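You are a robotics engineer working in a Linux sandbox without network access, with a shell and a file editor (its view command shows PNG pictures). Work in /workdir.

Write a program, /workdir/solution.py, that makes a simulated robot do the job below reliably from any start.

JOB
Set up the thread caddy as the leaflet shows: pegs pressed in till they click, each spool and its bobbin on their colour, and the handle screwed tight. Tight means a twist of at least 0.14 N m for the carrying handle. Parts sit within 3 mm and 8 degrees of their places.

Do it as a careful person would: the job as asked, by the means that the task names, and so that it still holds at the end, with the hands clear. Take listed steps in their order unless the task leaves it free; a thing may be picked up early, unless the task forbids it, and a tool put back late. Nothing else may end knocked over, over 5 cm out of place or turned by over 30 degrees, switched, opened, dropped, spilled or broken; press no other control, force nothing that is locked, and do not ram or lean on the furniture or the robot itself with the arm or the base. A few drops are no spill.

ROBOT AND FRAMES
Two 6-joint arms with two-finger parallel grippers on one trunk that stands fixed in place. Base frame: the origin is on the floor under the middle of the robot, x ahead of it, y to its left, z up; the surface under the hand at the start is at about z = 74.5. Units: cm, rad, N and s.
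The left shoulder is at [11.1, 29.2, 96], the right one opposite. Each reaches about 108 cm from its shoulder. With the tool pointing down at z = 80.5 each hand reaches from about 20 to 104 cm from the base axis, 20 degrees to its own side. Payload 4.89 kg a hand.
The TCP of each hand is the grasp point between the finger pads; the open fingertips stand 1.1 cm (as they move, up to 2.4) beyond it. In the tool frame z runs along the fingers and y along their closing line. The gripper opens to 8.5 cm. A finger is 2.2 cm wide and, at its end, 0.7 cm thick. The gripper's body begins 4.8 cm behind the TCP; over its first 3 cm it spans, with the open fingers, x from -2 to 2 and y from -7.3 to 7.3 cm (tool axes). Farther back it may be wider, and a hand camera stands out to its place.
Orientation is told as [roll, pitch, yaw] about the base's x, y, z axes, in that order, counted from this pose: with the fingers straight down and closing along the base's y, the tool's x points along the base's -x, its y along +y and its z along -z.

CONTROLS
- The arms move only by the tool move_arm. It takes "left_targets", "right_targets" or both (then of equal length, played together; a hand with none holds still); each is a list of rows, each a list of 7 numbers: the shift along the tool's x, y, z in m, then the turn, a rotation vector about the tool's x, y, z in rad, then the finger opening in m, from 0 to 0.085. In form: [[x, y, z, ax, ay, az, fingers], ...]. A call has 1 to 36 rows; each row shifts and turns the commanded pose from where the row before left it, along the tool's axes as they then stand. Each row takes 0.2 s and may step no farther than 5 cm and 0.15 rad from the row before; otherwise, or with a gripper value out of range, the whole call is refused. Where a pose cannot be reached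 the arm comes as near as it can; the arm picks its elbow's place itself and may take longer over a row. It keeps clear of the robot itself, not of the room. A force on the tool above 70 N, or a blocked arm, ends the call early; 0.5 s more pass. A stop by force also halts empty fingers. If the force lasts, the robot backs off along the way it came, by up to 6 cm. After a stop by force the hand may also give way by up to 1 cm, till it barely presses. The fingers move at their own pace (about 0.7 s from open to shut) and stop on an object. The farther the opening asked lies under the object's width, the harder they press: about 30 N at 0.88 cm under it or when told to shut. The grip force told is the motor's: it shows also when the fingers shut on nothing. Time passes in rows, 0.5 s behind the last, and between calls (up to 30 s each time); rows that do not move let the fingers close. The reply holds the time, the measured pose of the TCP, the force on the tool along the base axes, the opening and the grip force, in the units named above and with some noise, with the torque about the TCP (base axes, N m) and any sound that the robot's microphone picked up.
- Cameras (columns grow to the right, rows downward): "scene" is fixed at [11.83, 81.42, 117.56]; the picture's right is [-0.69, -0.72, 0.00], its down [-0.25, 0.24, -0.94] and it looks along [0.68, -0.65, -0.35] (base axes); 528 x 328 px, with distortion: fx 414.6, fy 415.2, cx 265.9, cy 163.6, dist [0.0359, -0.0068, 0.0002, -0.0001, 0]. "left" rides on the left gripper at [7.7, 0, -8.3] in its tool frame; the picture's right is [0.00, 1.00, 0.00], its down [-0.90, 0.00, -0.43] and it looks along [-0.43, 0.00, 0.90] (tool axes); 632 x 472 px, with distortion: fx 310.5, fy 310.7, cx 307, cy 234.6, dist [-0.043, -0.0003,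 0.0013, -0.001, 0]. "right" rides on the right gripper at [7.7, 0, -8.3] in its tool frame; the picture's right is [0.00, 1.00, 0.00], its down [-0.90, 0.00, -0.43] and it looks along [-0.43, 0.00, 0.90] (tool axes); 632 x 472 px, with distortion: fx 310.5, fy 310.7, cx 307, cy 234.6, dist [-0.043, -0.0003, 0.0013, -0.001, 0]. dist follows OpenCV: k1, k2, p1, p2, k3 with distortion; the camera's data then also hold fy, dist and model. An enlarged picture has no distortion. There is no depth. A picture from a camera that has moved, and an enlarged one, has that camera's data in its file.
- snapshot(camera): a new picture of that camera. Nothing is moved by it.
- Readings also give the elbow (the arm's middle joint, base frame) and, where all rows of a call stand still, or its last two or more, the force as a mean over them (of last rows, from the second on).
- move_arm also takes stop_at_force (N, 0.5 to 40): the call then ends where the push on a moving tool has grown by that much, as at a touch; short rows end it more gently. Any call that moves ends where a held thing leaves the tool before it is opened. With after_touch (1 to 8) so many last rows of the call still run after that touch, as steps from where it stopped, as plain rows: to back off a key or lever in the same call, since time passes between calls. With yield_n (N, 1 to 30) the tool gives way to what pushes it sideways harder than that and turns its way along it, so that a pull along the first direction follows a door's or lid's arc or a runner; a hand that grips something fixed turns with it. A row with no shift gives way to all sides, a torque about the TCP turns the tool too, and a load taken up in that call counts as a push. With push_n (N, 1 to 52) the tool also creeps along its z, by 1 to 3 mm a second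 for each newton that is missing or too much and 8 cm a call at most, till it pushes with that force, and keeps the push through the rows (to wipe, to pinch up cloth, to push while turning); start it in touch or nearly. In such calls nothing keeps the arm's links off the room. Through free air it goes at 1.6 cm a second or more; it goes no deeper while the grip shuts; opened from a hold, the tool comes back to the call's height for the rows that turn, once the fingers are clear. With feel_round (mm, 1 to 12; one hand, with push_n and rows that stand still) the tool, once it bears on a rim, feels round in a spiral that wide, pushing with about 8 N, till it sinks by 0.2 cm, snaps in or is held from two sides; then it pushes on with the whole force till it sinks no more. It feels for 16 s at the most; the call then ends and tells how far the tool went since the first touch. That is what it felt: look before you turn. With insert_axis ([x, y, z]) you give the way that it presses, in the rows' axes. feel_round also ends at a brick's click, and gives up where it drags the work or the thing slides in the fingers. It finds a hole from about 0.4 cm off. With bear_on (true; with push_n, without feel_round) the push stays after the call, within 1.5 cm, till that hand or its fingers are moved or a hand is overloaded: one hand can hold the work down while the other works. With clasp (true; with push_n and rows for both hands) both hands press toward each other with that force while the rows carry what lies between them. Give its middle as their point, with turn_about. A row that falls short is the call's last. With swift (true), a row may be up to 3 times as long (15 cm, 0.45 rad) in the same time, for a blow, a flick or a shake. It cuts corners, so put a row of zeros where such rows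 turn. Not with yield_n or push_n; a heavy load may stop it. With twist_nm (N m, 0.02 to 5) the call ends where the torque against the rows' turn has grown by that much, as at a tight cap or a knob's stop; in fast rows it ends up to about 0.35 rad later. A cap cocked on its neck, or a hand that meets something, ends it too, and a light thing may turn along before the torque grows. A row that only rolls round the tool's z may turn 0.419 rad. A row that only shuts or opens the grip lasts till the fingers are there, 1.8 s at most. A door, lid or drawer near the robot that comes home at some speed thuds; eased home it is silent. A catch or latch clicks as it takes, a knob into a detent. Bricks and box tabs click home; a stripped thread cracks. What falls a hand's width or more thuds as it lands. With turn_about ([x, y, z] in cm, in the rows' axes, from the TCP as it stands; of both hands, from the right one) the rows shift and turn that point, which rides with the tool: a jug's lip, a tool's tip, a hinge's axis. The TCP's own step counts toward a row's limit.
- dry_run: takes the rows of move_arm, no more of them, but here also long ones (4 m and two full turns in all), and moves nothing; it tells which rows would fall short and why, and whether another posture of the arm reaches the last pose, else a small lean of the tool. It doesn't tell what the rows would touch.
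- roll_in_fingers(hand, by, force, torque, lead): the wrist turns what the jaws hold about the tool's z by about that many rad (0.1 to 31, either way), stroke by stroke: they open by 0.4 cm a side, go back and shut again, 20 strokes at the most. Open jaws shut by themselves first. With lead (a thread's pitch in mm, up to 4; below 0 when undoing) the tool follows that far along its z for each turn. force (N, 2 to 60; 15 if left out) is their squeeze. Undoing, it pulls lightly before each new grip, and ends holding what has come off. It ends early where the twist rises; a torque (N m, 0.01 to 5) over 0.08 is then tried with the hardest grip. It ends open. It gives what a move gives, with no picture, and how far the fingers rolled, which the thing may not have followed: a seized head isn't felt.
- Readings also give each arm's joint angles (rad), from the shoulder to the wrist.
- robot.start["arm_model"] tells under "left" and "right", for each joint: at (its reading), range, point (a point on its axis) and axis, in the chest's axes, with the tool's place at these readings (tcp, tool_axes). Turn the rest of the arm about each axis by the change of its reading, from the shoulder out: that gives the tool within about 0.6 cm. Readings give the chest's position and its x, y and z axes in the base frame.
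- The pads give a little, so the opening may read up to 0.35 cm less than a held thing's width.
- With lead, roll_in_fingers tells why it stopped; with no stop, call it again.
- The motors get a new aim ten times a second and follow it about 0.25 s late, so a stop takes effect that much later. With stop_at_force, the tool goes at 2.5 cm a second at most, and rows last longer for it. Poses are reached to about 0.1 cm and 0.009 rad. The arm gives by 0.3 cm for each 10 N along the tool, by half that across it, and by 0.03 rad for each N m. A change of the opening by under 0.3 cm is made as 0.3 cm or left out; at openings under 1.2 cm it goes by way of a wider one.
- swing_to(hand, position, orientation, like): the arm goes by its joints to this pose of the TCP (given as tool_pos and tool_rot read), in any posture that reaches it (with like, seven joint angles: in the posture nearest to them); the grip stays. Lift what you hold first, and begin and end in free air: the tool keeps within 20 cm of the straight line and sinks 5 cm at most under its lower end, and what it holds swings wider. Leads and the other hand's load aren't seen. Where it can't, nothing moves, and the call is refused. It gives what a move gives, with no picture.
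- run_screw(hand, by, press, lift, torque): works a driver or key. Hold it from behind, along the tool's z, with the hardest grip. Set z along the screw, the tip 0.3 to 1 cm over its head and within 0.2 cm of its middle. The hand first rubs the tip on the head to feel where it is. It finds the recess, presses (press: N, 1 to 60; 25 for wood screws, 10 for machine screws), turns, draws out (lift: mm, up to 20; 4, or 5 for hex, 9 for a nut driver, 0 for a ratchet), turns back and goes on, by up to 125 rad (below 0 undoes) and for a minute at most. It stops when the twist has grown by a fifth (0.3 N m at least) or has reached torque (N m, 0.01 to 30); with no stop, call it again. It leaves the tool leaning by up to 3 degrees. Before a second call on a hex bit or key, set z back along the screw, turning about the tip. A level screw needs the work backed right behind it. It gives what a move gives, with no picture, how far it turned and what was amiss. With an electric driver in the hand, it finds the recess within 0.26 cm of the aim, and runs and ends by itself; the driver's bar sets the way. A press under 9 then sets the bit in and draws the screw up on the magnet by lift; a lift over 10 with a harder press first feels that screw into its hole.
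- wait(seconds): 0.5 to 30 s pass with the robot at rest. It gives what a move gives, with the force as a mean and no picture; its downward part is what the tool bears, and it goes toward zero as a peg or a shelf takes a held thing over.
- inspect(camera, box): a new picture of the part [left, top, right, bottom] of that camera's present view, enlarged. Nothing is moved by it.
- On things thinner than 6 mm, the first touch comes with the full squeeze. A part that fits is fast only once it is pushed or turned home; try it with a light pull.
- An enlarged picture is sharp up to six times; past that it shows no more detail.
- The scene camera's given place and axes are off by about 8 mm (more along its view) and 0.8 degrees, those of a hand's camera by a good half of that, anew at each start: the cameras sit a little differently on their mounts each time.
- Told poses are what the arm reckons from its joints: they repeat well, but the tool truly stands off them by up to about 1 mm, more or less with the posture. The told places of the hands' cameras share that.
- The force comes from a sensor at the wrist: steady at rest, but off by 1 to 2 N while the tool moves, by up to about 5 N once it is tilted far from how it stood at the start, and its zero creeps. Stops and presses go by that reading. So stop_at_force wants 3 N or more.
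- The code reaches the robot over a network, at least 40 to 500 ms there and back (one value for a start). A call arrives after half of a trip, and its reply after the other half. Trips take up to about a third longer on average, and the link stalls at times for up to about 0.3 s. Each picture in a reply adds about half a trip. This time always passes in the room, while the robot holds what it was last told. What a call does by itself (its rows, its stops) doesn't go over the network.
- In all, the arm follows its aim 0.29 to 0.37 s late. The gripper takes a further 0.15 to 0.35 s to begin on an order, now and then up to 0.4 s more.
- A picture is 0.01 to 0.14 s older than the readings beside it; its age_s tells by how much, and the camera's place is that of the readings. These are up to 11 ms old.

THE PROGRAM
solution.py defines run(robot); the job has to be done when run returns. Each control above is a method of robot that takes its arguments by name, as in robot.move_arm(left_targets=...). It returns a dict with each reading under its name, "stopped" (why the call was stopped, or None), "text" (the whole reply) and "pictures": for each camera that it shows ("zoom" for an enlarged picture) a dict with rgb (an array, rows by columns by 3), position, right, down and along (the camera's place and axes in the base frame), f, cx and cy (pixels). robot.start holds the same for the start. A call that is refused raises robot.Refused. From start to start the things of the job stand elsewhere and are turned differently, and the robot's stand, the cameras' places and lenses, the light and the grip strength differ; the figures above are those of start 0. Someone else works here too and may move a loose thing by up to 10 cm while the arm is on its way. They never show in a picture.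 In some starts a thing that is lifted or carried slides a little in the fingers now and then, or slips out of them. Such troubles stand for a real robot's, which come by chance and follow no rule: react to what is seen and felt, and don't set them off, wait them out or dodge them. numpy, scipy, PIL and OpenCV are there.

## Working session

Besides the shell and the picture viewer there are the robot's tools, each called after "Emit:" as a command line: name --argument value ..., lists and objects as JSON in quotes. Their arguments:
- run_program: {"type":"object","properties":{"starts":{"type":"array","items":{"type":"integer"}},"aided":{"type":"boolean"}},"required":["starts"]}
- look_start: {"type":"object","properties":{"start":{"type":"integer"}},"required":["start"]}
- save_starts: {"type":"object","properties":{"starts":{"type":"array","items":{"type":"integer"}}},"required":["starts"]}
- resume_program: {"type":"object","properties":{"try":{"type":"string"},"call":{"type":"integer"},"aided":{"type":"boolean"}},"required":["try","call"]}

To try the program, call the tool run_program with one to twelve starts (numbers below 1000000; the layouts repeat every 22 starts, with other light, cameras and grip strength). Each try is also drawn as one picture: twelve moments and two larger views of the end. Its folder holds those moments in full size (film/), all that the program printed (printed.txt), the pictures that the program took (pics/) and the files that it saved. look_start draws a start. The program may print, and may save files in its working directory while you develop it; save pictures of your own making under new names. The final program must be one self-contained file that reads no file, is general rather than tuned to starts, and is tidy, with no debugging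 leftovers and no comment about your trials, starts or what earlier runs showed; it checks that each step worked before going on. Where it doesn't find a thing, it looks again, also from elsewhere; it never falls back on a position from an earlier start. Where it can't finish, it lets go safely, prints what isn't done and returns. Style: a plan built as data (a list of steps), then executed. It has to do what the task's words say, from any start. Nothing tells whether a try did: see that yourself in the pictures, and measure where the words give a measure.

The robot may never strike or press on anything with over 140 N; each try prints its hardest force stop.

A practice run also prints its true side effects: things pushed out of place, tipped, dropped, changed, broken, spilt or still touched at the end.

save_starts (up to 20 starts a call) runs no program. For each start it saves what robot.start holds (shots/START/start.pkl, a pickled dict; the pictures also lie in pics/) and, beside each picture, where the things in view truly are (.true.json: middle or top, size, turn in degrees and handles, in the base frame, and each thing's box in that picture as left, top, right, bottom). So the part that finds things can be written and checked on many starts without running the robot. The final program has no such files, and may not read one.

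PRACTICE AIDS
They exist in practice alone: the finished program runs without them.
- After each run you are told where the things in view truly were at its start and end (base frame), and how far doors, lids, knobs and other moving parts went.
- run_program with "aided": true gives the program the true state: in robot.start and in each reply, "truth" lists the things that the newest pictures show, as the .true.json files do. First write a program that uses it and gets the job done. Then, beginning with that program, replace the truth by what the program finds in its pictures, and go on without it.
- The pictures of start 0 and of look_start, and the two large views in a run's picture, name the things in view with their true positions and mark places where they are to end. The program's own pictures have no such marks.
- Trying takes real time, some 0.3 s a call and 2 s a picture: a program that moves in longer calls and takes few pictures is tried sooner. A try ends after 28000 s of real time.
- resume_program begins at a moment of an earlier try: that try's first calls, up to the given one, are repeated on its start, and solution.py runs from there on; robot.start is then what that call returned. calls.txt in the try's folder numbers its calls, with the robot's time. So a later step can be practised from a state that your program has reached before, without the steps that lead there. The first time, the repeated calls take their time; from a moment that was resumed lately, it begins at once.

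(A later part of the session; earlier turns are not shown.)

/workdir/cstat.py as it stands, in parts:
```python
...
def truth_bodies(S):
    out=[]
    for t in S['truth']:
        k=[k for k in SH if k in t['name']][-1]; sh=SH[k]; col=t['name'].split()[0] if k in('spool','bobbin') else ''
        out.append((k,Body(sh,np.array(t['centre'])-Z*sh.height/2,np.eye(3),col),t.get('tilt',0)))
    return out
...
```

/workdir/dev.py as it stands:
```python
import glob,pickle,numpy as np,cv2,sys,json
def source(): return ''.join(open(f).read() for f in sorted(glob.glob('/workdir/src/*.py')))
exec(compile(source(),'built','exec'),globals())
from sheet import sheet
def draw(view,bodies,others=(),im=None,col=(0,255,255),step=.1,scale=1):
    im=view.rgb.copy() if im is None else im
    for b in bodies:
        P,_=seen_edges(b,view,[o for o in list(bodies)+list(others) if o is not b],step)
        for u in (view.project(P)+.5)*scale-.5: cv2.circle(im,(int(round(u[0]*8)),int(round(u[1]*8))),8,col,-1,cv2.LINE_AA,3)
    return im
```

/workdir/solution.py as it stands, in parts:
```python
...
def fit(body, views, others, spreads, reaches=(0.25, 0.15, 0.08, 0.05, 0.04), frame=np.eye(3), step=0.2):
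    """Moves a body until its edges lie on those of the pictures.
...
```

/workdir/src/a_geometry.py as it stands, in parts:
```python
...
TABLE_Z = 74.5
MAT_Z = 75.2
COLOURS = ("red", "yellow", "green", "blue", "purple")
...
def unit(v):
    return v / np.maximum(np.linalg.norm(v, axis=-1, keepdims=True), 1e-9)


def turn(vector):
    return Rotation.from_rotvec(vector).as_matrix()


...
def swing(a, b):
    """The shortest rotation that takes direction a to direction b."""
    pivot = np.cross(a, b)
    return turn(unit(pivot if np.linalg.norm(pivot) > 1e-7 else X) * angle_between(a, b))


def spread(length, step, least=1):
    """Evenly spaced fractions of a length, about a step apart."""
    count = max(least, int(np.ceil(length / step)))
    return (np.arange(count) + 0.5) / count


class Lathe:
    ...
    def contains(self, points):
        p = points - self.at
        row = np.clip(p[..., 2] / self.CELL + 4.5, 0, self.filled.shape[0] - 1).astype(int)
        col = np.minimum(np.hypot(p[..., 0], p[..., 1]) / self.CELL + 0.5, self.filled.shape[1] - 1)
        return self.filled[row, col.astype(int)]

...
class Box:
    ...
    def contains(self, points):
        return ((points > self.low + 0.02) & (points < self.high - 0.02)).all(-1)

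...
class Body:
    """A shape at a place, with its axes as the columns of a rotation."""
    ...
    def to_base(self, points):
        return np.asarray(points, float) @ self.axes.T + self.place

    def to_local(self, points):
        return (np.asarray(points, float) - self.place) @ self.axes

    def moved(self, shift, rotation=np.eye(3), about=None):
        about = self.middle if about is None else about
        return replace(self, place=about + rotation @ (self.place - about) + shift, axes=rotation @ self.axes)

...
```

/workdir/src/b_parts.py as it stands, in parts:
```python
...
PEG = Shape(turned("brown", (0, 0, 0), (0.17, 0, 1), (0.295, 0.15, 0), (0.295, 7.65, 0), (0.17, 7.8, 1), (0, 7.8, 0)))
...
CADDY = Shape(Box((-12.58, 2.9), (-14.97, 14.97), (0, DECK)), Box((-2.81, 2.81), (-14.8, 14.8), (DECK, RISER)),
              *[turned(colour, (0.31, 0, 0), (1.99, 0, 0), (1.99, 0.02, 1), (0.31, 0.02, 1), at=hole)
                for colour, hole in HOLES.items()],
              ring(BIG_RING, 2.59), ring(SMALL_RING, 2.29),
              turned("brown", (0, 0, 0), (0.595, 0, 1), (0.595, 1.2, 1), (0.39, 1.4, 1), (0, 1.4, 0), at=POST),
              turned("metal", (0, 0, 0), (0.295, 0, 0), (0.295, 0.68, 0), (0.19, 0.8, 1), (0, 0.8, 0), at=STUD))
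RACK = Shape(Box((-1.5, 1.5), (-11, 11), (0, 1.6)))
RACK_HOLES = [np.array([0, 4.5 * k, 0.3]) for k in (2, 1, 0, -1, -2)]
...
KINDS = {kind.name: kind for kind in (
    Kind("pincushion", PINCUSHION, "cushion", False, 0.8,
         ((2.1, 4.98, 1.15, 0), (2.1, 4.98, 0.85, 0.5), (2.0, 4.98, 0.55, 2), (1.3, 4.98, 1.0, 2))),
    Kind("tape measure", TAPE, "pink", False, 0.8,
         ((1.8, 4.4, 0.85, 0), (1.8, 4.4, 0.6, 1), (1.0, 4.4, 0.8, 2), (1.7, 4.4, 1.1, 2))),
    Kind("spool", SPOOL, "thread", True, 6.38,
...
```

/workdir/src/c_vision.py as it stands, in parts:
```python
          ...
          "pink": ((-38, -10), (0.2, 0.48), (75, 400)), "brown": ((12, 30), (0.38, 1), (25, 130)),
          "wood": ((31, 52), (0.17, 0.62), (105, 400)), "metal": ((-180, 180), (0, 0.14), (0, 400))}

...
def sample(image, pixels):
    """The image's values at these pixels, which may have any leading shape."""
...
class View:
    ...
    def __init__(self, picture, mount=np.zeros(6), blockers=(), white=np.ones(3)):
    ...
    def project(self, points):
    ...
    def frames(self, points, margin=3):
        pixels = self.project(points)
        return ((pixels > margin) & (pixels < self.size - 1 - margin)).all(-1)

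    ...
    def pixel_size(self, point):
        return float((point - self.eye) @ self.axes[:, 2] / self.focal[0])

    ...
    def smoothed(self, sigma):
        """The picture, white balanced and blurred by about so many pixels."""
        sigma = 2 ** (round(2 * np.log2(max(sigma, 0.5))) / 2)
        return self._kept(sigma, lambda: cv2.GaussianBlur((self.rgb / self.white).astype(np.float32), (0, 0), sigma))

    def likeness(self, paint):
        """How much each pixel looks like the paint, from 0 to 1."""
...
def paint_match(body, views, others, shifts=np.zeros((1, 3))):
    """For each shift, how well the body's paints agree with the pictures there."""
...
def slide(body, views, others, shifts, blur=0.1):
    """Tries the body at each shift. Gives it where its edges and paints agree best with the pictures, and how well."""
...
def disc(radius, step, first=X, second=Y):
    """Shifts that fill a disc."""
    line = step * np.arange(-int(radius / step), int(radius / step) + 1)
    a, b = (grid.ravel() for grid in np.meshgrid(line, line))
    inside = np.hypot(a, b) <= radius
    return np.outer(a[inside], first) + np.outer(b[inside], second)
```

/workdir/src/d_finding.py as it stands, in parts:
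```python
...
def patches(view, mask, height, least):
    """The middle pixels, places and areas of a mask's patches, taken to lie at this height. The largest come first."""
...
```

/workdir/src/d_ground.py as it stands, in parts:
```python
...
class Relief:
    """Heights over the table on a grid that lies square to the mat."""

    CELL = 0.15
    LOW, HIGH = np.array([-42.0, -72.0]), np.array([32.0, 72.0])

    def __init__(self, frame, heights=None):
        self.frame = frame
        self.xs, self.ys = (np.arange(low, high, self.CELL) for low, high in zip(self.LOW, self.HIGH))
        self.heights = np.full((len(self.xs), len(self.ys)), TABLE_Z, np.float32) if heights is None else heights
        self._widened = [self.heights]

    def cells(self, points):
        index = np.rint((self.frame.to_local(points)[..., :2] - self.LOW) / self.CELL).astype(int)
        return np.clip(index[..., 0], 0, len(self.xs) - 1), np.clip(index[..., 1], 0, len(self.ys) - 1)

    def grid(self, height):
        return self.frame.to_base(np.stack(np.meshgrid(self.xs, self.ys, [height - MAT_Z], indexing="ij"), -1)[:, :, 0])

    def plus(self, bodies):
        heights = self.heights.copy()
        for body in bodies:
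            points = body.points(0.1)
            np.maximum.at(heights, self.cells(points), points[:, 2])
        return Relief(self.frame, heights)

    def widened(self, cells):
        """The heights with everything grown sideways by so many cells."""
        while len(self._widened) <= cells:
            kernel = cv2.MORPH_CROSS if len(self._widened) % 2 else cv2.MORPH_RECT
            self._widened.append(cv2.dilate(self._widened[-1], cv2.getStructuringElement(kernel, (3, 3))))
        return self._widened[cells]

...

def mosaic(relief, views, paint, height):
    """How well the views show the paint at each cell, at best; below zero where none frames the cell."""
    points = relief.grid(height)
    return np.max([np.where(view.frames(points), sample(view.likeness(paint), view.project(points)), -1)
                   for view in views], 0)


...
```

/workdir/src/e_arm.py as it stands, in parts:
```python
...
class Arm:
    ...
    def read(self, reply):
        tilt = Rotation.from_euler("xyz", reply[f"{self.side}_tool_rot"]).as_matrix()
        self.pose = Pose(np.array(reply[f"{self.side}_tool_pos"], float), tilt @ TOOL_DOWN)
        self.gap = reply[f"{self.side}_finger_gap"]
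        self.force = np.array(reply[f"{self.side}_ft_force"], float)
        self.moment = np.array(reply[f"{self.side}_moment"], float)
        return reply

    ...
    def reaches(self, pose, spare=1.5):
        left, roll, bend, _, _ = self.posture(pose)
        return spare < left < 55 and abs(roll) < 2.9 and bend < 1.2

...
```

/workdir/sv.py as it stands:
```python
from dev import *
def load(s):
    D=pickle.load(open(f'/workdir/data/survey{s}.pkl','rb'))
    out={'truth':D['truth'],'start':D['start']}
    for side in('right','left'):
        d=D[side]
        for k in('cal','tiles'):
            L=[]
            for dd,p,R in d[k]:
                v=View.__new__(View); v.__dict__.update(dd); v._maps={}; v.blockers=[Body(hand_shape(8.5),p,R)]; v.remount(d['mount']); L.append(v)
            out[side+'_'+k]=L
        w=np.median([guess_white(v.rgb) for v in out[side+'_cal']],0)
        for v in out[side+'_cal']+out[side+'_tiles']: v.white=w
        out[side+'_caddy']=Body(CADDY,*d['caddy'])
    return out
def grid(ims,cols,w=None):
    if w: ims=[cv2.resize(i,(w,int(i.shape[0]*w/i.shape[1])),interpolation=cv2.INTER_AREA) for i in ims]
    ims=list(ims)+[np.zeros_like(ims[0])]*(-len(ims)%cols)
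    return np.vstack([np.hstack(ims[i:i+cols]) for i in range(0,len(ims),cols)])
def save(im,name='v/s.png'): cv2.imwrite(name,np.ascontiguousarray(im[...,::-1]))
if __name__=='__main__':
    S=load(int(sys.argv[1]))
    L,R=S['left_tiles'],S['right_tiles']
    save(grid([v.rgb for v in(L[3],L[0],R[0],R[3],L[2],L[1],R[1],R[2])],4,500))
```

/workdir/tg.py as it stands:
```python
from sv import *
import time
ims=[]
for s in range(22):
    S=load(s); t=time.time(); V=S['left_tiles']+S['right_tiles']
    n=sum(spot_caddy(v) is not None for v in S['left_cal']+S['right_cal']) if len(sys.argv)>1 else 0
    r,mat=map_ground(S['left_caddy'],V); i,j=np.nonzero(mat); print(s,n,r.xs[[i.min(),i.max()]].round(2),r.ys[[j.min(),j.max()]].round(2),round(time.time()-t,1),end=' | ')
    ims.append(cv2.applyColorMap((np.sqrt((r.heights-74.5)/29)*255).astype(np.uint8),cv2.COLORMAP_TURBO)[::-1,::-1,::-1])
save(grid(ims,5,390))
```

View /workdir/v/s.png

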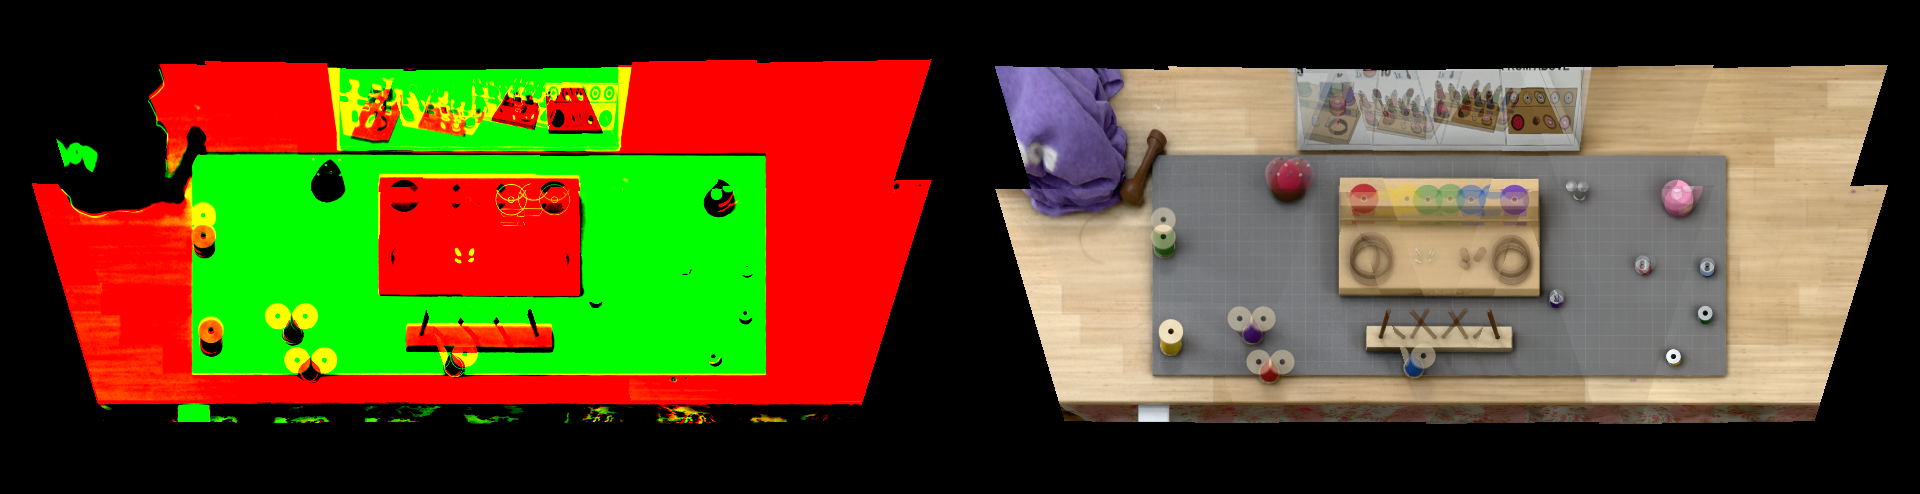

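```bash
cd /workdir && python - <<'EOF'
s=open('src/d_ground.py').read()
i=s.index('def mosaic(')
s=s[:i]+'''def mosaic(relief, views, paints, height):
    """How well the views show each paint at each cell, at best; below zero where none frames the cell."""
    points = relief.grid(height)
    best = np.full((len(paints),) + points.shape[:2], -1.0)
    for view in views:
        pixels = view.project(points)
        framed = ((pixels > 2) & (pixels < view.size - 3)).all(-1)
        for layer, paint in zip(best, paints):
            layer[framed] = np.maximum(layer[framed], sample(view.likeness(paint), pixels[framed]))
    return best


def map_ground(caddy, views):
    """The table with its mat and with the clutter round it, taken to be as high as it could well be."""
    relief = Relief(caddy)
    xs, ys = np.meshgrid(relief.xs, relief.ys, indexing="ij")
    wood, grey = mosaic(relief, views, ("wood", "metal"), MAT_Z)
    seen, grey = wood >= 0, grey > 0.5
    bare = (wood > 0.3) & ~grey
    limits = []
    for axis, line in enumerate((relief.xs, relief.ys)):
        for side, end in ((-1, CADDY.low[axis]), (1, CADDY.high[axis])):
            border = sum(np.roll(grey, side * k, axis) & np.roll(bare, -side * 2 * k, axis) & ~grey for k in (1, 3))
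            limits.append(line[np.argmax(border.sum(1 - axis) * (side * (line - end) > 1))])
    front, back, right, left = limits
    mat = (xs > front) & (xs < back) & (ys > right) & (ys < left)
    near_mat = cv2.dilate(mat.astype(np.uint8), np.ones((7, 7), np.uint8)) > 0
    clutter = (~near_mat & ~bare & (xs > front) & (seen | (xs > back))).astype(np.uint8)
    cv2.drawContours(clutter, cv2.findContours(clutter, cv2.RETR_EXTERNAL, cv2.CHAIN_APPROX_SIMPLE)[0], -1, 1, -1)
    clutter = cv2.morphologyEx(clutter, cv2.MORPH_OPEN, cv2.getStructuringElement(cv2.MORPH_ELLIPSE, (39, 39)))
    heap = np.minimum(1.5 + 1.6 * relief.CELL * cv2.distanceTransform(clutter, cv2.DIST_L2, 5), 13)
    slope = np.minimum(1.75 * (xs - back), 28)
    relief.heights[mat] = MAT_Z
    relief.heights[clutter > 0] = MAT_Z + np.maximum(heap, slope)[clutter > 0]
    relief.limits = np.array([[front, right], [back, left]])
    return relief
'''
open('src/d_ground.py','w').write(s)
EOF
cat > src/d_parts.py <<'EOF'


# ---------------------------------------------------------------- finding the parts

STANDING, LOOSE = (0.4, 0.4, 0.01, 0.002, 0.002, 0.002), (0.4, 0.4, 0.4, 0.2, 0.2, 0.2)


def framing(views, body):
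    return [view for view in views if view.frames(body.points(0.5)).mean() > 0.6]


def evidence(body, views, others):
    """How well the pictures bear a body out where it is, from 0 to 1."""
    _, support = fit(body, views, others, [1e-4] * 6, (0.05,))
    return float(np.sqrt(max(support, 0) * paint_match(body, views, others)[0]))


def refine(body, views, others, ground, reaches=(0.3, 0.2, 0.12, 0.08, 0.05)):
    """Fits a part to the pictures; one that proves to stand level is set squarely on what is under it."""
    body, _ = fit(body, views, others, LOOSE, reaches)
    if abs(body.axis[2]) > np.cos(0.075):
        level = body.moved(np.zeros(3), swing(body.axis, np.sign(body.axis[2]) * Z))
        under = np.median(ground.heights[ground.cells(level.points())]) - level.points()[:, 2].min()
        if abs(under) < 0.3:
            body, _ = fit(level.moved(under * Z), views, others, STANDING, reaches[-3:])
    return body


def attitudes(kind):
    """The ways that a part may lie: standing first, then all the others."""
    shape, others = kind.shape, [] if kind.reversible else [turn(np.pi * X)]
    for tilt in (0.3, 0.6, np.pi / 2) if shape.height < 3 * shape.radius else (np.pi / 2,):
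        sweep = np.pi if kind.reversible and tilt > 1 else 2 * np.pi
        yaws = sweep * spread(sweep * np.sin(tilt) * max(shape.height / 2, shape.radius), 0.75, 6)
        others += [turn(yaw * Z) @ turn(tilt * Y) for yaw in yaws]
    return [[np.eye(3)], others]


def unexplained(view, bodies):
    """A mask of the pixels that none of these parts covers."""
    mask = np.ones(view.rgb.shape[:2], np.uint8)
    for body in bodies:
        points = body.points(0.25)
        if view.frames(points, -50).any():
            for pixel in np.rint(view.project(points)).astype(int):
                cv2.circle(mask, tuple(pixel.tolist()), int(0.3 / view.pixel_size(body.middle)) + 1, 0, -1)
    return mask > 0


def clues(view, paint, known, ground):
    """Pixels that may belong to a thing of this paint, with the areas of their patches."""
    mask = view.likeness(paint) > 0.4
    if paint == "metal":
        image = view.smoothed(1)
        around = cv2.medianBlur(np.clip(image, 0, 255).astype(np.uint8), 61)
        mask &= np.linalg.norm(image - around, axis=2) > 42
        mask = cv2.morphologyEx(mask.astype(np.uint8), cv2.MORPH_CLOSE, np.ones((9, 9), np.uint8)) > 0
    mask = cv2.morphologyEx((mask & unexplained(view, known)).astype(np.uint8), cv2.MORPH_OPEN, np.ones((2, 2), np.uint8))
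    front = ground.limits[0, 0] - 5
    return [(pixel, area) for pixel, place, area in patches(view, mask, MAT_Z, 0.06)
            if ground.frame.to_local(place)[0] > front and ground.heights[ground.cells(place)] < MAT_Z + 6]


def find_part(kind, colour, views, fixed, known, ground):
    """The likeliest place of a part in these views and the evidence for it. The known parts are ruled out."""
    shape, others = kind.shape, list(fixed) + list(known)
    largest = 2 * shape.radius * max(shape.height, 2 * shape.radius)
    leads = sorted(((abs(np.log(area / largest * 2.5)), view, pixel) for view in views for pixel, area
                    in clues(view, colour or kind.paint, known, ground) if largest / 60 < area < largest * 2),
                   key=lambda lead: lead[0])
    best = None, 0.0
    for ways in attitudes(kind):
        guesses = []
        for _, view, pixel in leads[:8]:
            for axes in ways:
                body = Body(shape, np.zeros(3), axes, colour)
                body = body.moved(ground.under(view, pixel, np.ptp(body.points()[:, 2]) / 2) - body.middle)
                guesses.append((*slide(body, [view], [], disc(min(0.5 + 0.3 * shape.size, 2.5), 0.14)), view))
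        for body, score, view in sorted(guesses, key=lambda guess: -guess[1])[:4]:
            if any(other.shape.contains(other.to_local(body.points())).mean() > 0.15 for other in others):
                continue
            seeing = framing(views, body) or [view]
            if len(seeing) > 1:
                body, _ = slide(body, seeing, others, np.outer(np.arange(-1.2, 1.3, 0.1), unit(body.middle - view.eye)))
            body = refine(body, seeing, others, ground)
            best = max(best, (body, evidence(body, seeing, others)), key=lambda found: found[1])
            if best[1] > 0.75:
                return best
    return best


def find_rack(caddy, views, ground):
    """The pegs' rack: a bar of wood on the mat beside the caddy. None if there is none."""
    wood = mosaic(ground, views, ("wood",), MAT_Z + RACK.high[2] - 0.3)[0] > 0.5
    free = np.abs(ground.plus([caddy]).widened(10) - MAT_Z) < 0.1
    mask = cv2.morphologyEx((wood & free & (ground.heights > TABLE_Z)).astype(np.uint8), cv2.MORPH_OPEN, np.ones((11, 11), np.uint8))
    best = None, 0.3
    for outline in cv2.findContours(mask, cv2.RETR_EXTERNAL, cv2.CHAIN_APPROX_NONE)[0]:
        centre, sides, degrees = cv2.minAreaRect(outline)
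        if max(sides) * ground.CELL < 15:
            continue
        place = ground.frame.to_base(np.r_[ground.LOW + ground.CELL * np.array(centre[::-1]), 0])
        yaw = ground.frame.yaw - np.radians(degrees) + (np.pi / 2 if sides[0] < sides[1] else 0)
        for off in np.arange(-0.15, 0.16, 0.03):
            rack = Body(RACK, place, turn((yaw + off) * Z))
            seeing = [view for view in views if view.frames(rack.points(0.5)).mean() > 0.3]
            best = max(best, slide(rack, seeing, [], disc(3, 0.25), 0.15), key=lambda found: found[1])
    return best[0] and fit(best[0], views, [], (0.3, 0.3, 0.01, 1e-4, 1e-4, 0.03), step=0.3)[0]
EOF
cat > tf.py <<'EOF'
from cstat import *
import time,multiprocessing as mp
np.set_printoptions(precision=2,suppress=True,linewidth=200)
def one(s):
    S=load(s); t=time.time(); V=S['left_tiles']+S['right_tiles']; c=S['left_caddy']
    g=map_ground(c,V); rack=find_rack(c,V,g); g2=g.plus([c,rack]); g2.limits=g.limits; t1=time.time()-t
    pegs=[fit(Body(PEG,rack.to_base(h)),V,[rack],(.1,.1,.01,.02,.02,.02))[0] for h in RACK_HOLES]
    pe=[evidence(p,framing(V,p),[rack]) for p in pegs]
    TB={(k,b.colour):(b,tl) for k,b,tl in truth_bodies(S)}
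    known=list(pegs); out=[]; found={}
    for k in KINDS.values():
        if k.name=='peg': continue
        for col in (COLOURS if k.paint=='thread' else ['']):
            t0=time.time(); b,e=find_part(k,col,V,[c,rack],known,g2); dt=time.time()-t0
            tb=TB.get((k.name.split()[0],col)); nm=k.name[:3]+col[:1]
            if b is None: out.append(f'!{nm} none'); continue
            known.append(b); found[k.name,col]=(b.place,b.axes); tilt=np.degrees(np.arccos(abs(b.axis[2]) if k.reversible else b.axis[2]))
            d=np.linalg.norm(b.middle-tb[0].middle) if tb else 0; dtl=abs(tilt-min(tb[1],180-tb[1])) if tb else 0
            if d>.25 or dtl>4 or e<.65 or dt>6: out.append(f"{'!' if d>.4 or dtl>8 else ''}{nm} e{e:.2f} d{d:.2f} t{tilt:.0f}/{tb[1] if tb else ''} {dt:.0f}s")
    pickle.dump(dict(found=found,rack=(rack.place,rack.axes),pegs=[(p.place,p.axes) for p in pegs],heights=g.heights,limits=g.limits,caddy=(c.place,c.axes),start={k:v for k,v in S['start'].items()}),open(f'data/world{s}.pkl','wb'))
    return f"{s} {t1:.0f}/{time.time()-t:.0f}s rack{c.to_local(rack.place)[:2]} pegs{min(pe):.2f} "+' | '.join(out)
if __name__=='__main__':
    cv2.setNumThreads(1)
    with mp.Pool(2) as p:
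        for r in p.imap(one,[int(a) for a in sys.argv[1:]] or range(22)): print(r,flush=True)
EOF
export OMP_NUM_THREADS=1 OPENBLAS_NUM_THREADS=1; time python tf.py 0 1 12 16
```

```text
multiprocessing.pool.RemoteTraceback: 
"""
Traceback (most recent call last):
  File "/workdir/tf.py", line 6, in one
    g=map_ground(c,V); rack=find_rack(c,V,g); g2=g.plus([c,rack]); g2.limits=g.limits; t1=time.time()-t
                                                 ~~~~~~^^^^^^^^^^
  File "built", line 607, in plus
AttributeError: 'NoneType' object has no attribute 'points'
"""

The above exception was the direct cause of the following exception:

Traceback (most recent call last):
  File "/workdir/tf.py", line 25, in <module>
    for r in p.imap(one,[int(a) for a in sys.argv[1:]] or range(22)): print(r,flush=True)
             ~~~~~~^^^^^^^^^^^^^^^^^^^^^^^^^^^^^^^^^^^^^^^^^^^^^^^^^
AttributeError: 'NoneType' object has no attribute 'points'

real	0m2.510s
user	0m3.764s
sys	0m0.538s
```

```bash
cd /workdir && python - <<'EOF'
from sv import *
ims=[]
for s in (0,1,12):
    S=load(s); V=S['left_tiles']+S['right_tiles']; c=S['left_caddy']; ground=map_ground(c,V)
    wood = mosaic(ground, V, ("wood",), MAT_Z + RACK.high[2] - 0.3)[0]
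    free = np.abs(ground.plus([c]).widened(10) - MAT_Z) < 0.1
    ims.append((np.dstack([wood.clip(0,1),free*.4,(ground.heights-74.5)/25]).clip(0,1)*255).astype(np.uint8)[::-1,::-1])
    rack=Body(RACK,c.to_base([-19.3,0,0]),c.axes); seeing = [view for view in V if view.frames(rack.points(0.5)).mean() > 0.3]
    b,sc=slide(rack,seeing,[],disc(3,.25),.15); print(len(seeing),c.to_local(b.place),sc,paint_match(rack,seeing,[]))
save(grid(ims,3,640))
EOF
```

```text
2 [-19.27920291   0.24913346   0.        ] 0.7010846930975376 [0.6348973]
2 [-1.9300000e+01  3.9075515e-16  0.0000000e+00] 0.7373385919403512 [0.72881395]
2 [-1.9300000e+01 -2.4259994e-16  0.0000000e+00] 0.7291097171454363 [0.66530836]
```

View /workdir/v/s.png

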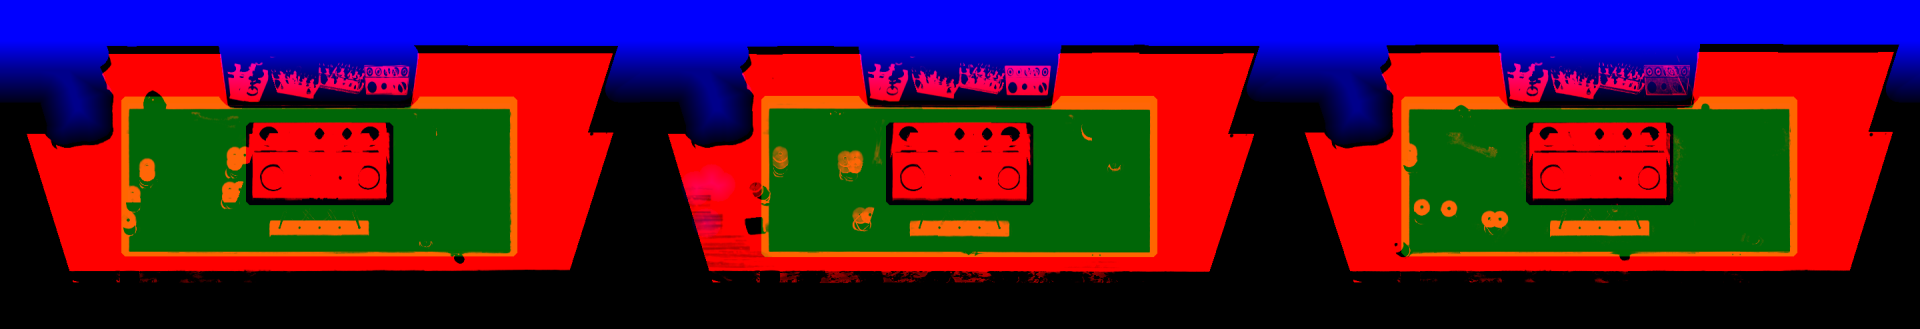

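```bash
cd /workdir && python - <<'EOF'
s=open('src/d_parts.py').read()
i=s.index('    wood = mosaic(ground, views, ("wood",)'); j=s.index("    best = None, 0.3")
s=s[:i]+'''    wood = mosaic(ground, views, ("wood",), MAT_Z + RACK.high[2] - 0.3)[0] > 0.5
    open_mat = cv2.erode((np.abs(ground.plus([caddy]).widened(1) - MAT_Z) < 0.1).astype(np.uint8), np.ones((19, 19), np.uint8))
    mask = cv2.morphologyEx(open_mat * wood, cv2.MORPH_OPEN, np.ones((9, 9), np.uint8))
'''+s[j:]
open('src/d_parts.py','w').write(s)
s=open('src/d_ground.py').read()
s=s.replace('''    wood, grey = mosaic(relief, views, ("wood", "metal"), MAT_Z)
    seen, grey = wood >= 0, grey > 0.5
''','''    wood, grey = mosaic(relief, views, ("wood", "grey"), MAT_Z)
    seen, grey = wood >= 0, grey > 0.5
''').replace('''    def __init__(self, frame, heights=None):
        self.frame = frame
''','''    def __init__(self, frame, heights=None, limits=None):
        self.frame, self.limits = frame, limits
''').replace("Relief(self.frame, heights)","Relief(self.frame, heights, self.limits)").replace('lies square to the mat."""','lies square to the mat. The limits are the mat\'s corners."""')
open('src/d_ground.py','w').write(s)
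s=open('src/c_vision.py').read()
s=s.replace('''"metal": ((-180, 180), (0, 0.14), (0, 400))}''','''"metal": ((-180, 180), (0, 0.14), (0, 400)),
          "grey": ((-180, 180), (0, 0.05), (50, 180))}''')
open('src/c_vision.py','w').write(s)
EOF
sed -i 's/r,mat=map_ground(S\[.left_caddy.\],V); i,j=np.nonzero(mat); print(s,n,r.xs\[\[i.min(),i.max()\]\].round(2),r.ys\[\[j.min(),j.max()\]\].round(2),round(time.time()-t,1),end=. | .)/r=map_ground(S["left_caddy"],V); print(s,r.limits.round(2).ravel(),end=" ")/' tg.py
export OMP_NUM_THREADS=1 OPENBLAS_NUM_THREADS=1; python tg.py; time python tf.py 0 1 12 16
```

```text
0 [-24.3  -43.05   8.7   43.05] 1 [-24.3  -43.05   8.85  43.05] 2 [-24.3  -42.9    8.85  43.2 ] 3 [-24.3  -43.05   8.85  43.05] 4 [-24.3  -43.05   8.7   43.05] 5 [-24.45 -43.05   8.85  43.05] 6 [-24.3  -43.05   8.7   43.05] 7 [-24.3  -42.9    8.7   43.05] 8 [-24.3  -43.05   8.7   43.05] 9 [-24.3  -43.05   8.7   43.05] 10 [-24.3  -43.05   8.85  43.05] 11 [-24.3  -43.05   8.7   43.05] 12 [-24.3  -42.9    8.7   43.05] 13 [-24.3  -43.2    8.7   43.05] 14 [-24.3  -42.9    8.7   43.05] 15 [-24.3  -42.9    8.85  43.05] 16 [-24.3  -43.05   8.7   43.05] 17 [-24.3  -43.05   8.7   43.2 ] 18 [-24.3  -42.9    8.7   43.05] 19 [-24.3  -43.05   8.7   43.05] 20 [-24.45 -43.05   8.7   43.05] 21 [-24.3  -43.05   8.7   43.05] 0 2/37s rack[-19.23   0.06] pegs0.68 han e0.81 d0.00 t88/ 11s | bobr e0.64 d0.12 t0/0 3s | !thi e0.60 d26.83 t42/0 4s
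1 2/82s rack[-19.25  -0.04] pegs0.59 pin e0.65 d0.23 t0/0 7s | !tap e0.84 d0.08 t180/0 7s | spor e0.64 d0.07 t0/0 9s | !spog e0.34 d49.02 t31/90 9s | spob e0.67 d0.08 t16/17 8s | spop e0.70 d0.18 t0/0 11s | han e0.72 d0.00 t87/ 12s | !thi e0.58 d28.70 t44/0 4s
12 2/50s rack[-19.27  -0.01] pegs0.67 pin e0.76 d0.14 t0/0 9s | !spog e0.78 d1.39 t19/15 9s | han e0.82 d0.00 t87/ 11s | !bobr e0.63 d0.63 t21/25 2s | !thi e0.55 d50.36 t0/0 4s
16 1/55s rack[-19.28   0.05] pegs0.62 !pin e0.78 d0.43 t1/0 0s | !tap e0.73 d0.08 t180/0 3s | !spor e0.36 d35.51 t1/90 7s | !spoy e0.32 d44.60 t14/90 7s | spop e0.74 d0.13 t0/0 9s | han e0.82 d0.00 t87/ 10s | bobr e0.61 d0.07 t0/0 3s | !boby e0.53 d1.26 t3/0 3s | !bobg e0.58 d0.18 t11/0 2s | !bobb e0.48 d1.13 t24/30 2s | !bobp e0.56 d0.87 t4/0 2s | !thi e0.53 d28.24 t3/0 3s
real	2m17.767s
user	3m43.415s
sys	0m0.596s
```

View /workdir/v/s.png

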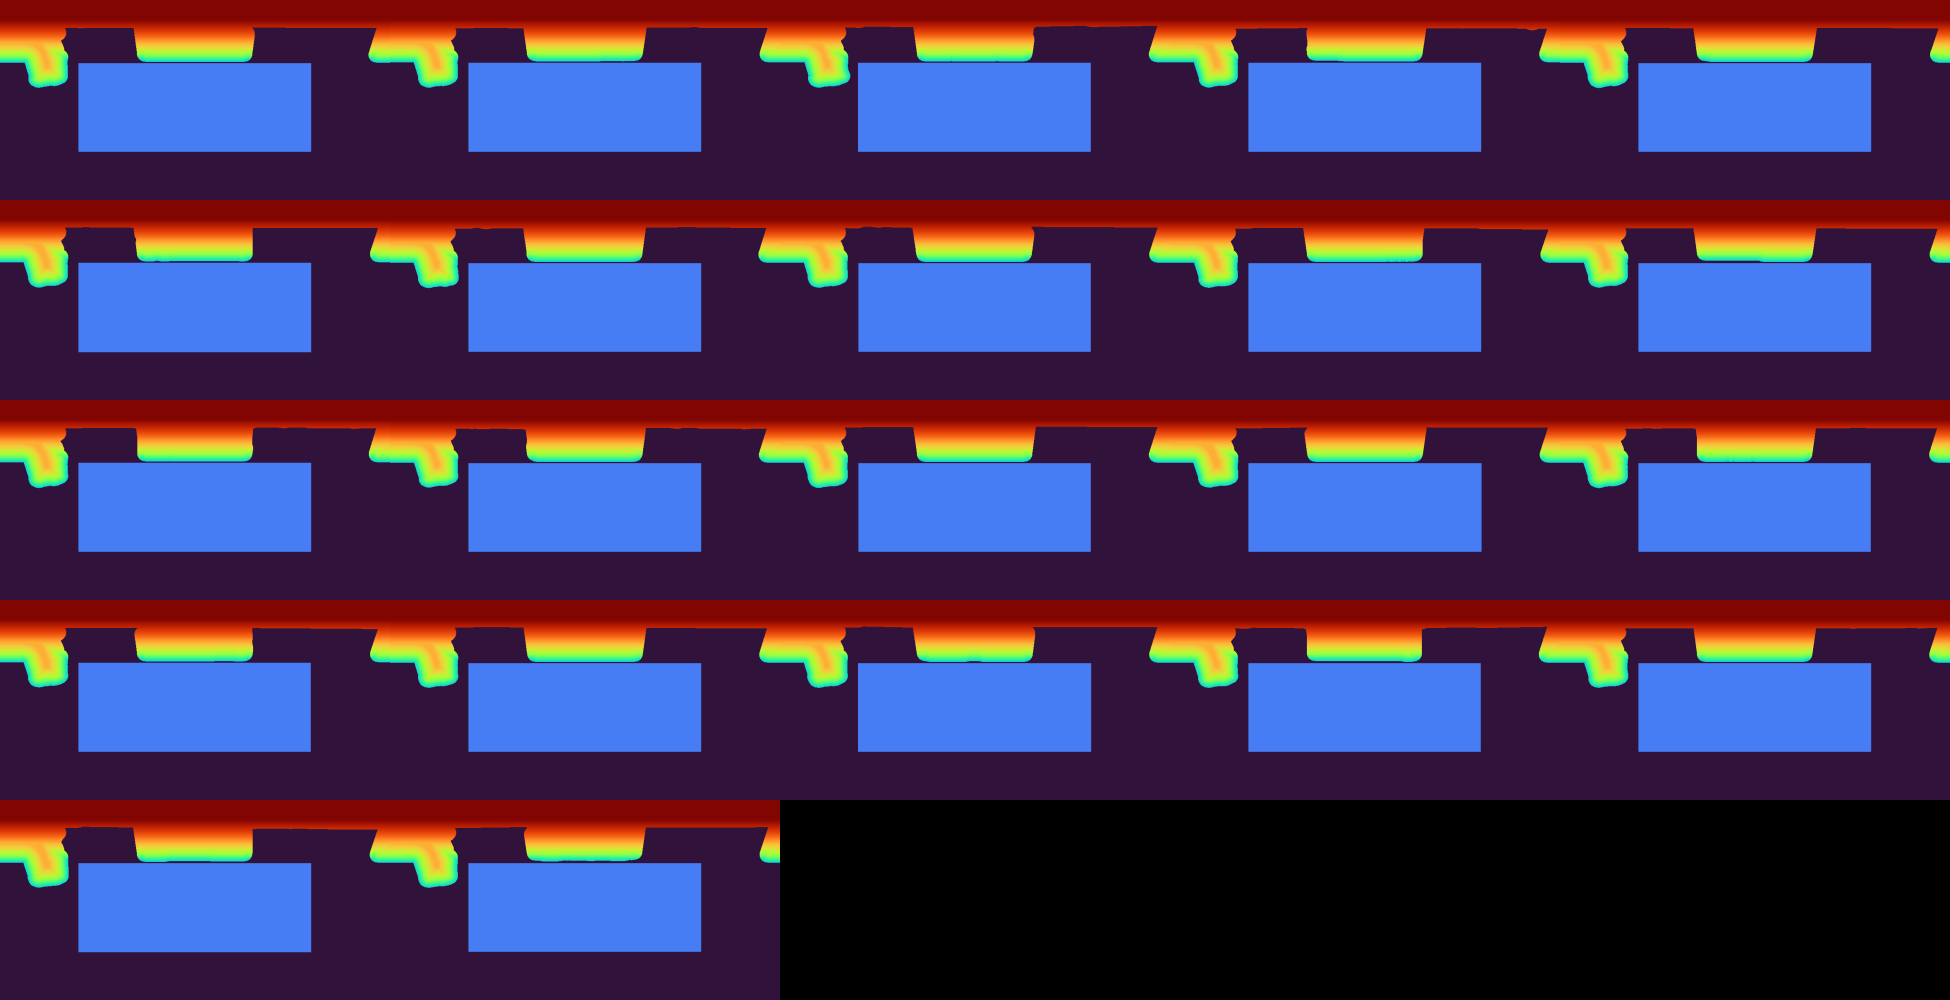

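```bash
cd /workdir && cat > ov.py <<'EOF'
from cstat import *
s=int(sys.argv[1]); S=load(s); W=pickle.load(open(f'data/world{s}.pkl','rb'))
B=[Body(KINDS[k].shape,p,a,c) for (k,c),(p,a) in W['found'].items()]
ims=[]
for a in sys.argv[2:]:
    v=S[('left' if a[0]=='l' else 'right')+'_tiles'][int(a[1])]; ims.append(draw(v,[b for b in B if v.frames(b.middle)],step=.25))
save(grid(ims,3))
EOF
python ov.py 16 l2 l3 r1 r2 r3 r0
```

```text
(no output)
```

View /workdir/v/s.png

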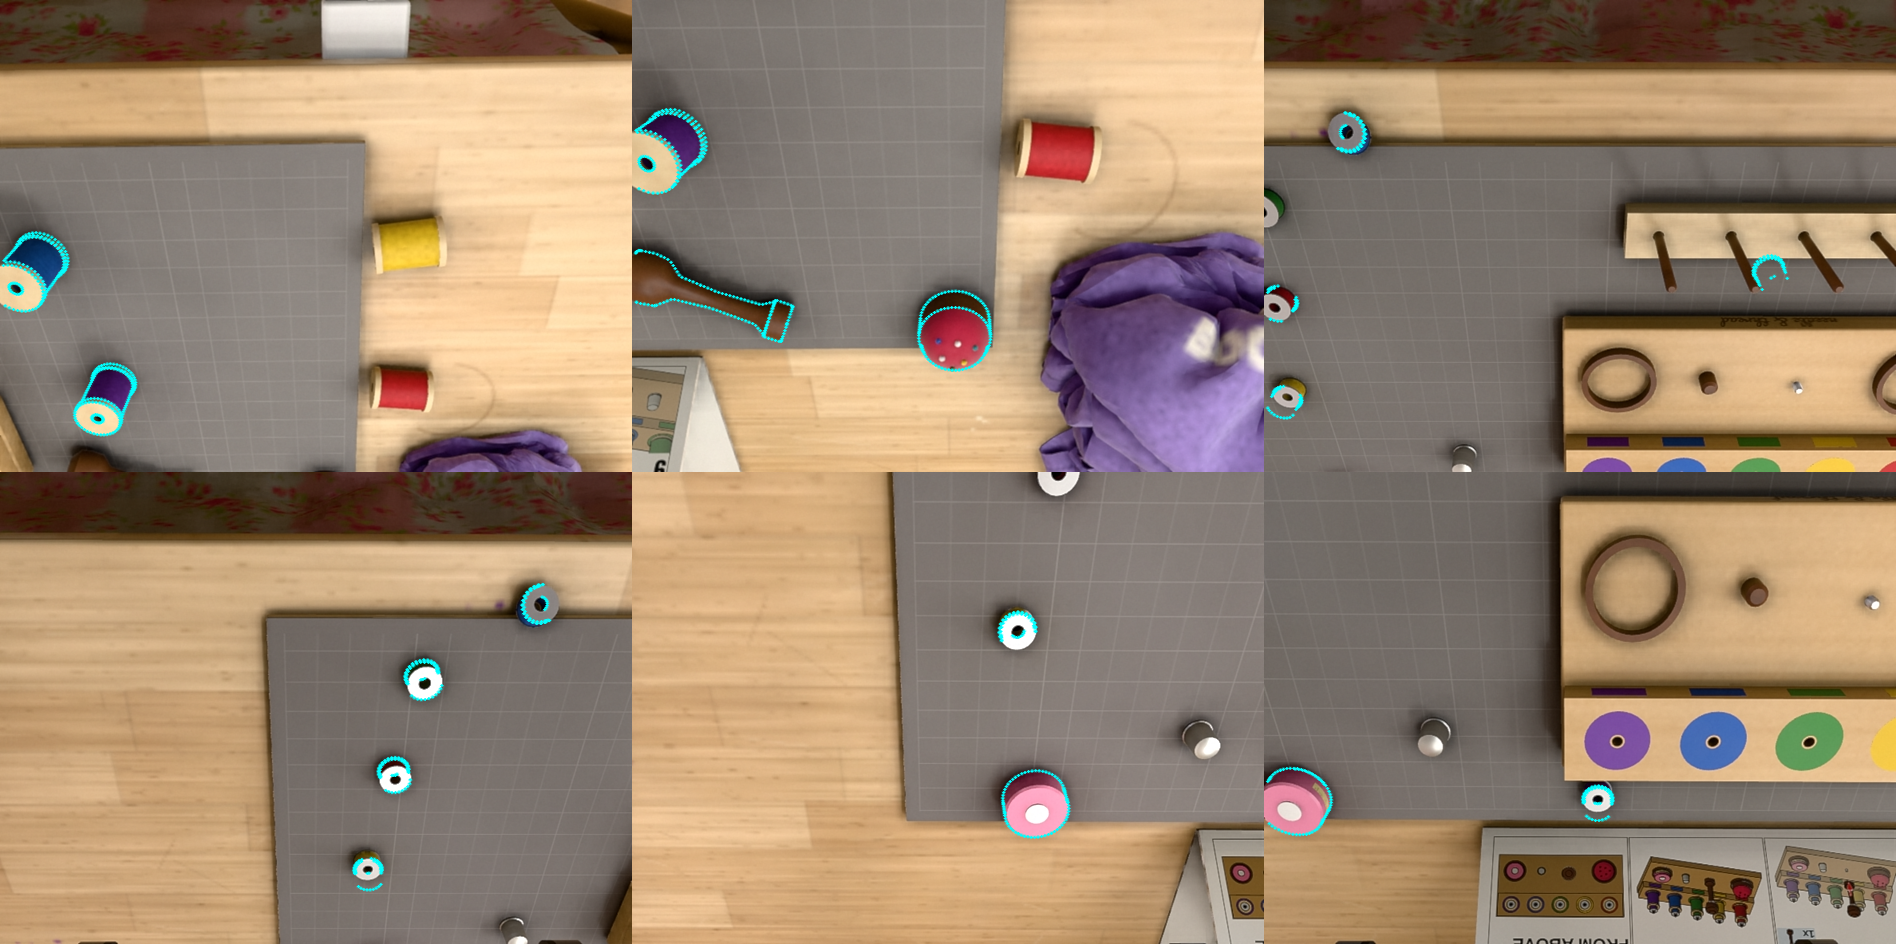

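```bash
cd /workdir && cat > dbg.py <<'EOF'
from cstat import *
np.set_printoptions(precision=2,suppress=True,linewidth=200)
S=load(16); V=S['left_tiles']+S['right_tiles']; ims=[]
def crop(v,b,k=6,w=36):
    c=v.project(b.middle); x0,y0=(c-w).clip(0,v.size-2*w).astype(int)
    im=cv2.resize(v.rgb,None,fx=k,fy=k,interpolation=cv2.INTER_CUBIC)
    im=draw(v,[b],im=im,scale=k,step=.1,col=(255,0,0)); return cv2.resize(im[y0*k:(y0+2*w)*k,x0*k:(x0+2*w)*k],(320,320))
for k,b,tl in truth_bodies(S):
    if k=='peg' or (k=='spool' and tl<5): continue
    if k=='spool': b=b.moved(np.zeros(3),swing(Z,Y))
    for v in framing(V,b)[:2]:
        b2,sc=slide(b,[v],[],disc(.8,.14)); b3,sup=fit(b2,[v],[],STANDING,(.12,.08,.05)); print(k,b.colour,b2.middle-b.middle,round(sc,2),round(sup,2),paint_match(b3,[v],[]))
        ims.append(crop(v,b3,w=30 if k in('bobbin','thimble') else 55))
save(grid(ims[:18],6))
EOF
python dbg.py
```

```text
spool red [-0.14  0.14  0.  ] 0.65 0.53 [0.83]
spool red [0.   0.14 0.  ] 0.67 0.43 [0.85]
bobbin red [-0.14  0.    0.  ] 0.61 0.68 [0.55]
bobbin red [0.56 0.14 0.  ] 0.63 0.53 [0.5]
spool yellow [-0.14  0.    0.  ] 0.61 0.3 [0.89]
bobbin yellow [-0.14  0.    0.  ] 0.59 0.67 [0.53]
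bobbin yellow [-0.14 -0.14  0.  ] 0.53 0.66 [0.48]
bobbin green [0.56 0.28 0.  ] 0.72 0.58 [0.5]
bobbin blue [ 0.   -0.42  0.  ] 0.62 0.61 [0.23]
bobbin blue [0.   0.14 0.  ] 0.55 0.54 [0.32]
bobbin purple [0.7 0.  0. ] 0.68 0.51 [0.49]
pincushion  [0. 0. 0.] 0.67 0.82 [0.73]
thimble  [-0.42 -0.42  0.  ] 0.61 0.43 [0.99]
thimble  [-0.56 -0.14  0.  ] 0.62 0.6 [1.]
tape  [ 0.14 -0.14  0.  ] 0.77 0.91 [0.74]
tape  [0.14 0.   0.  ] 0.79 0.86 [0.81]
```

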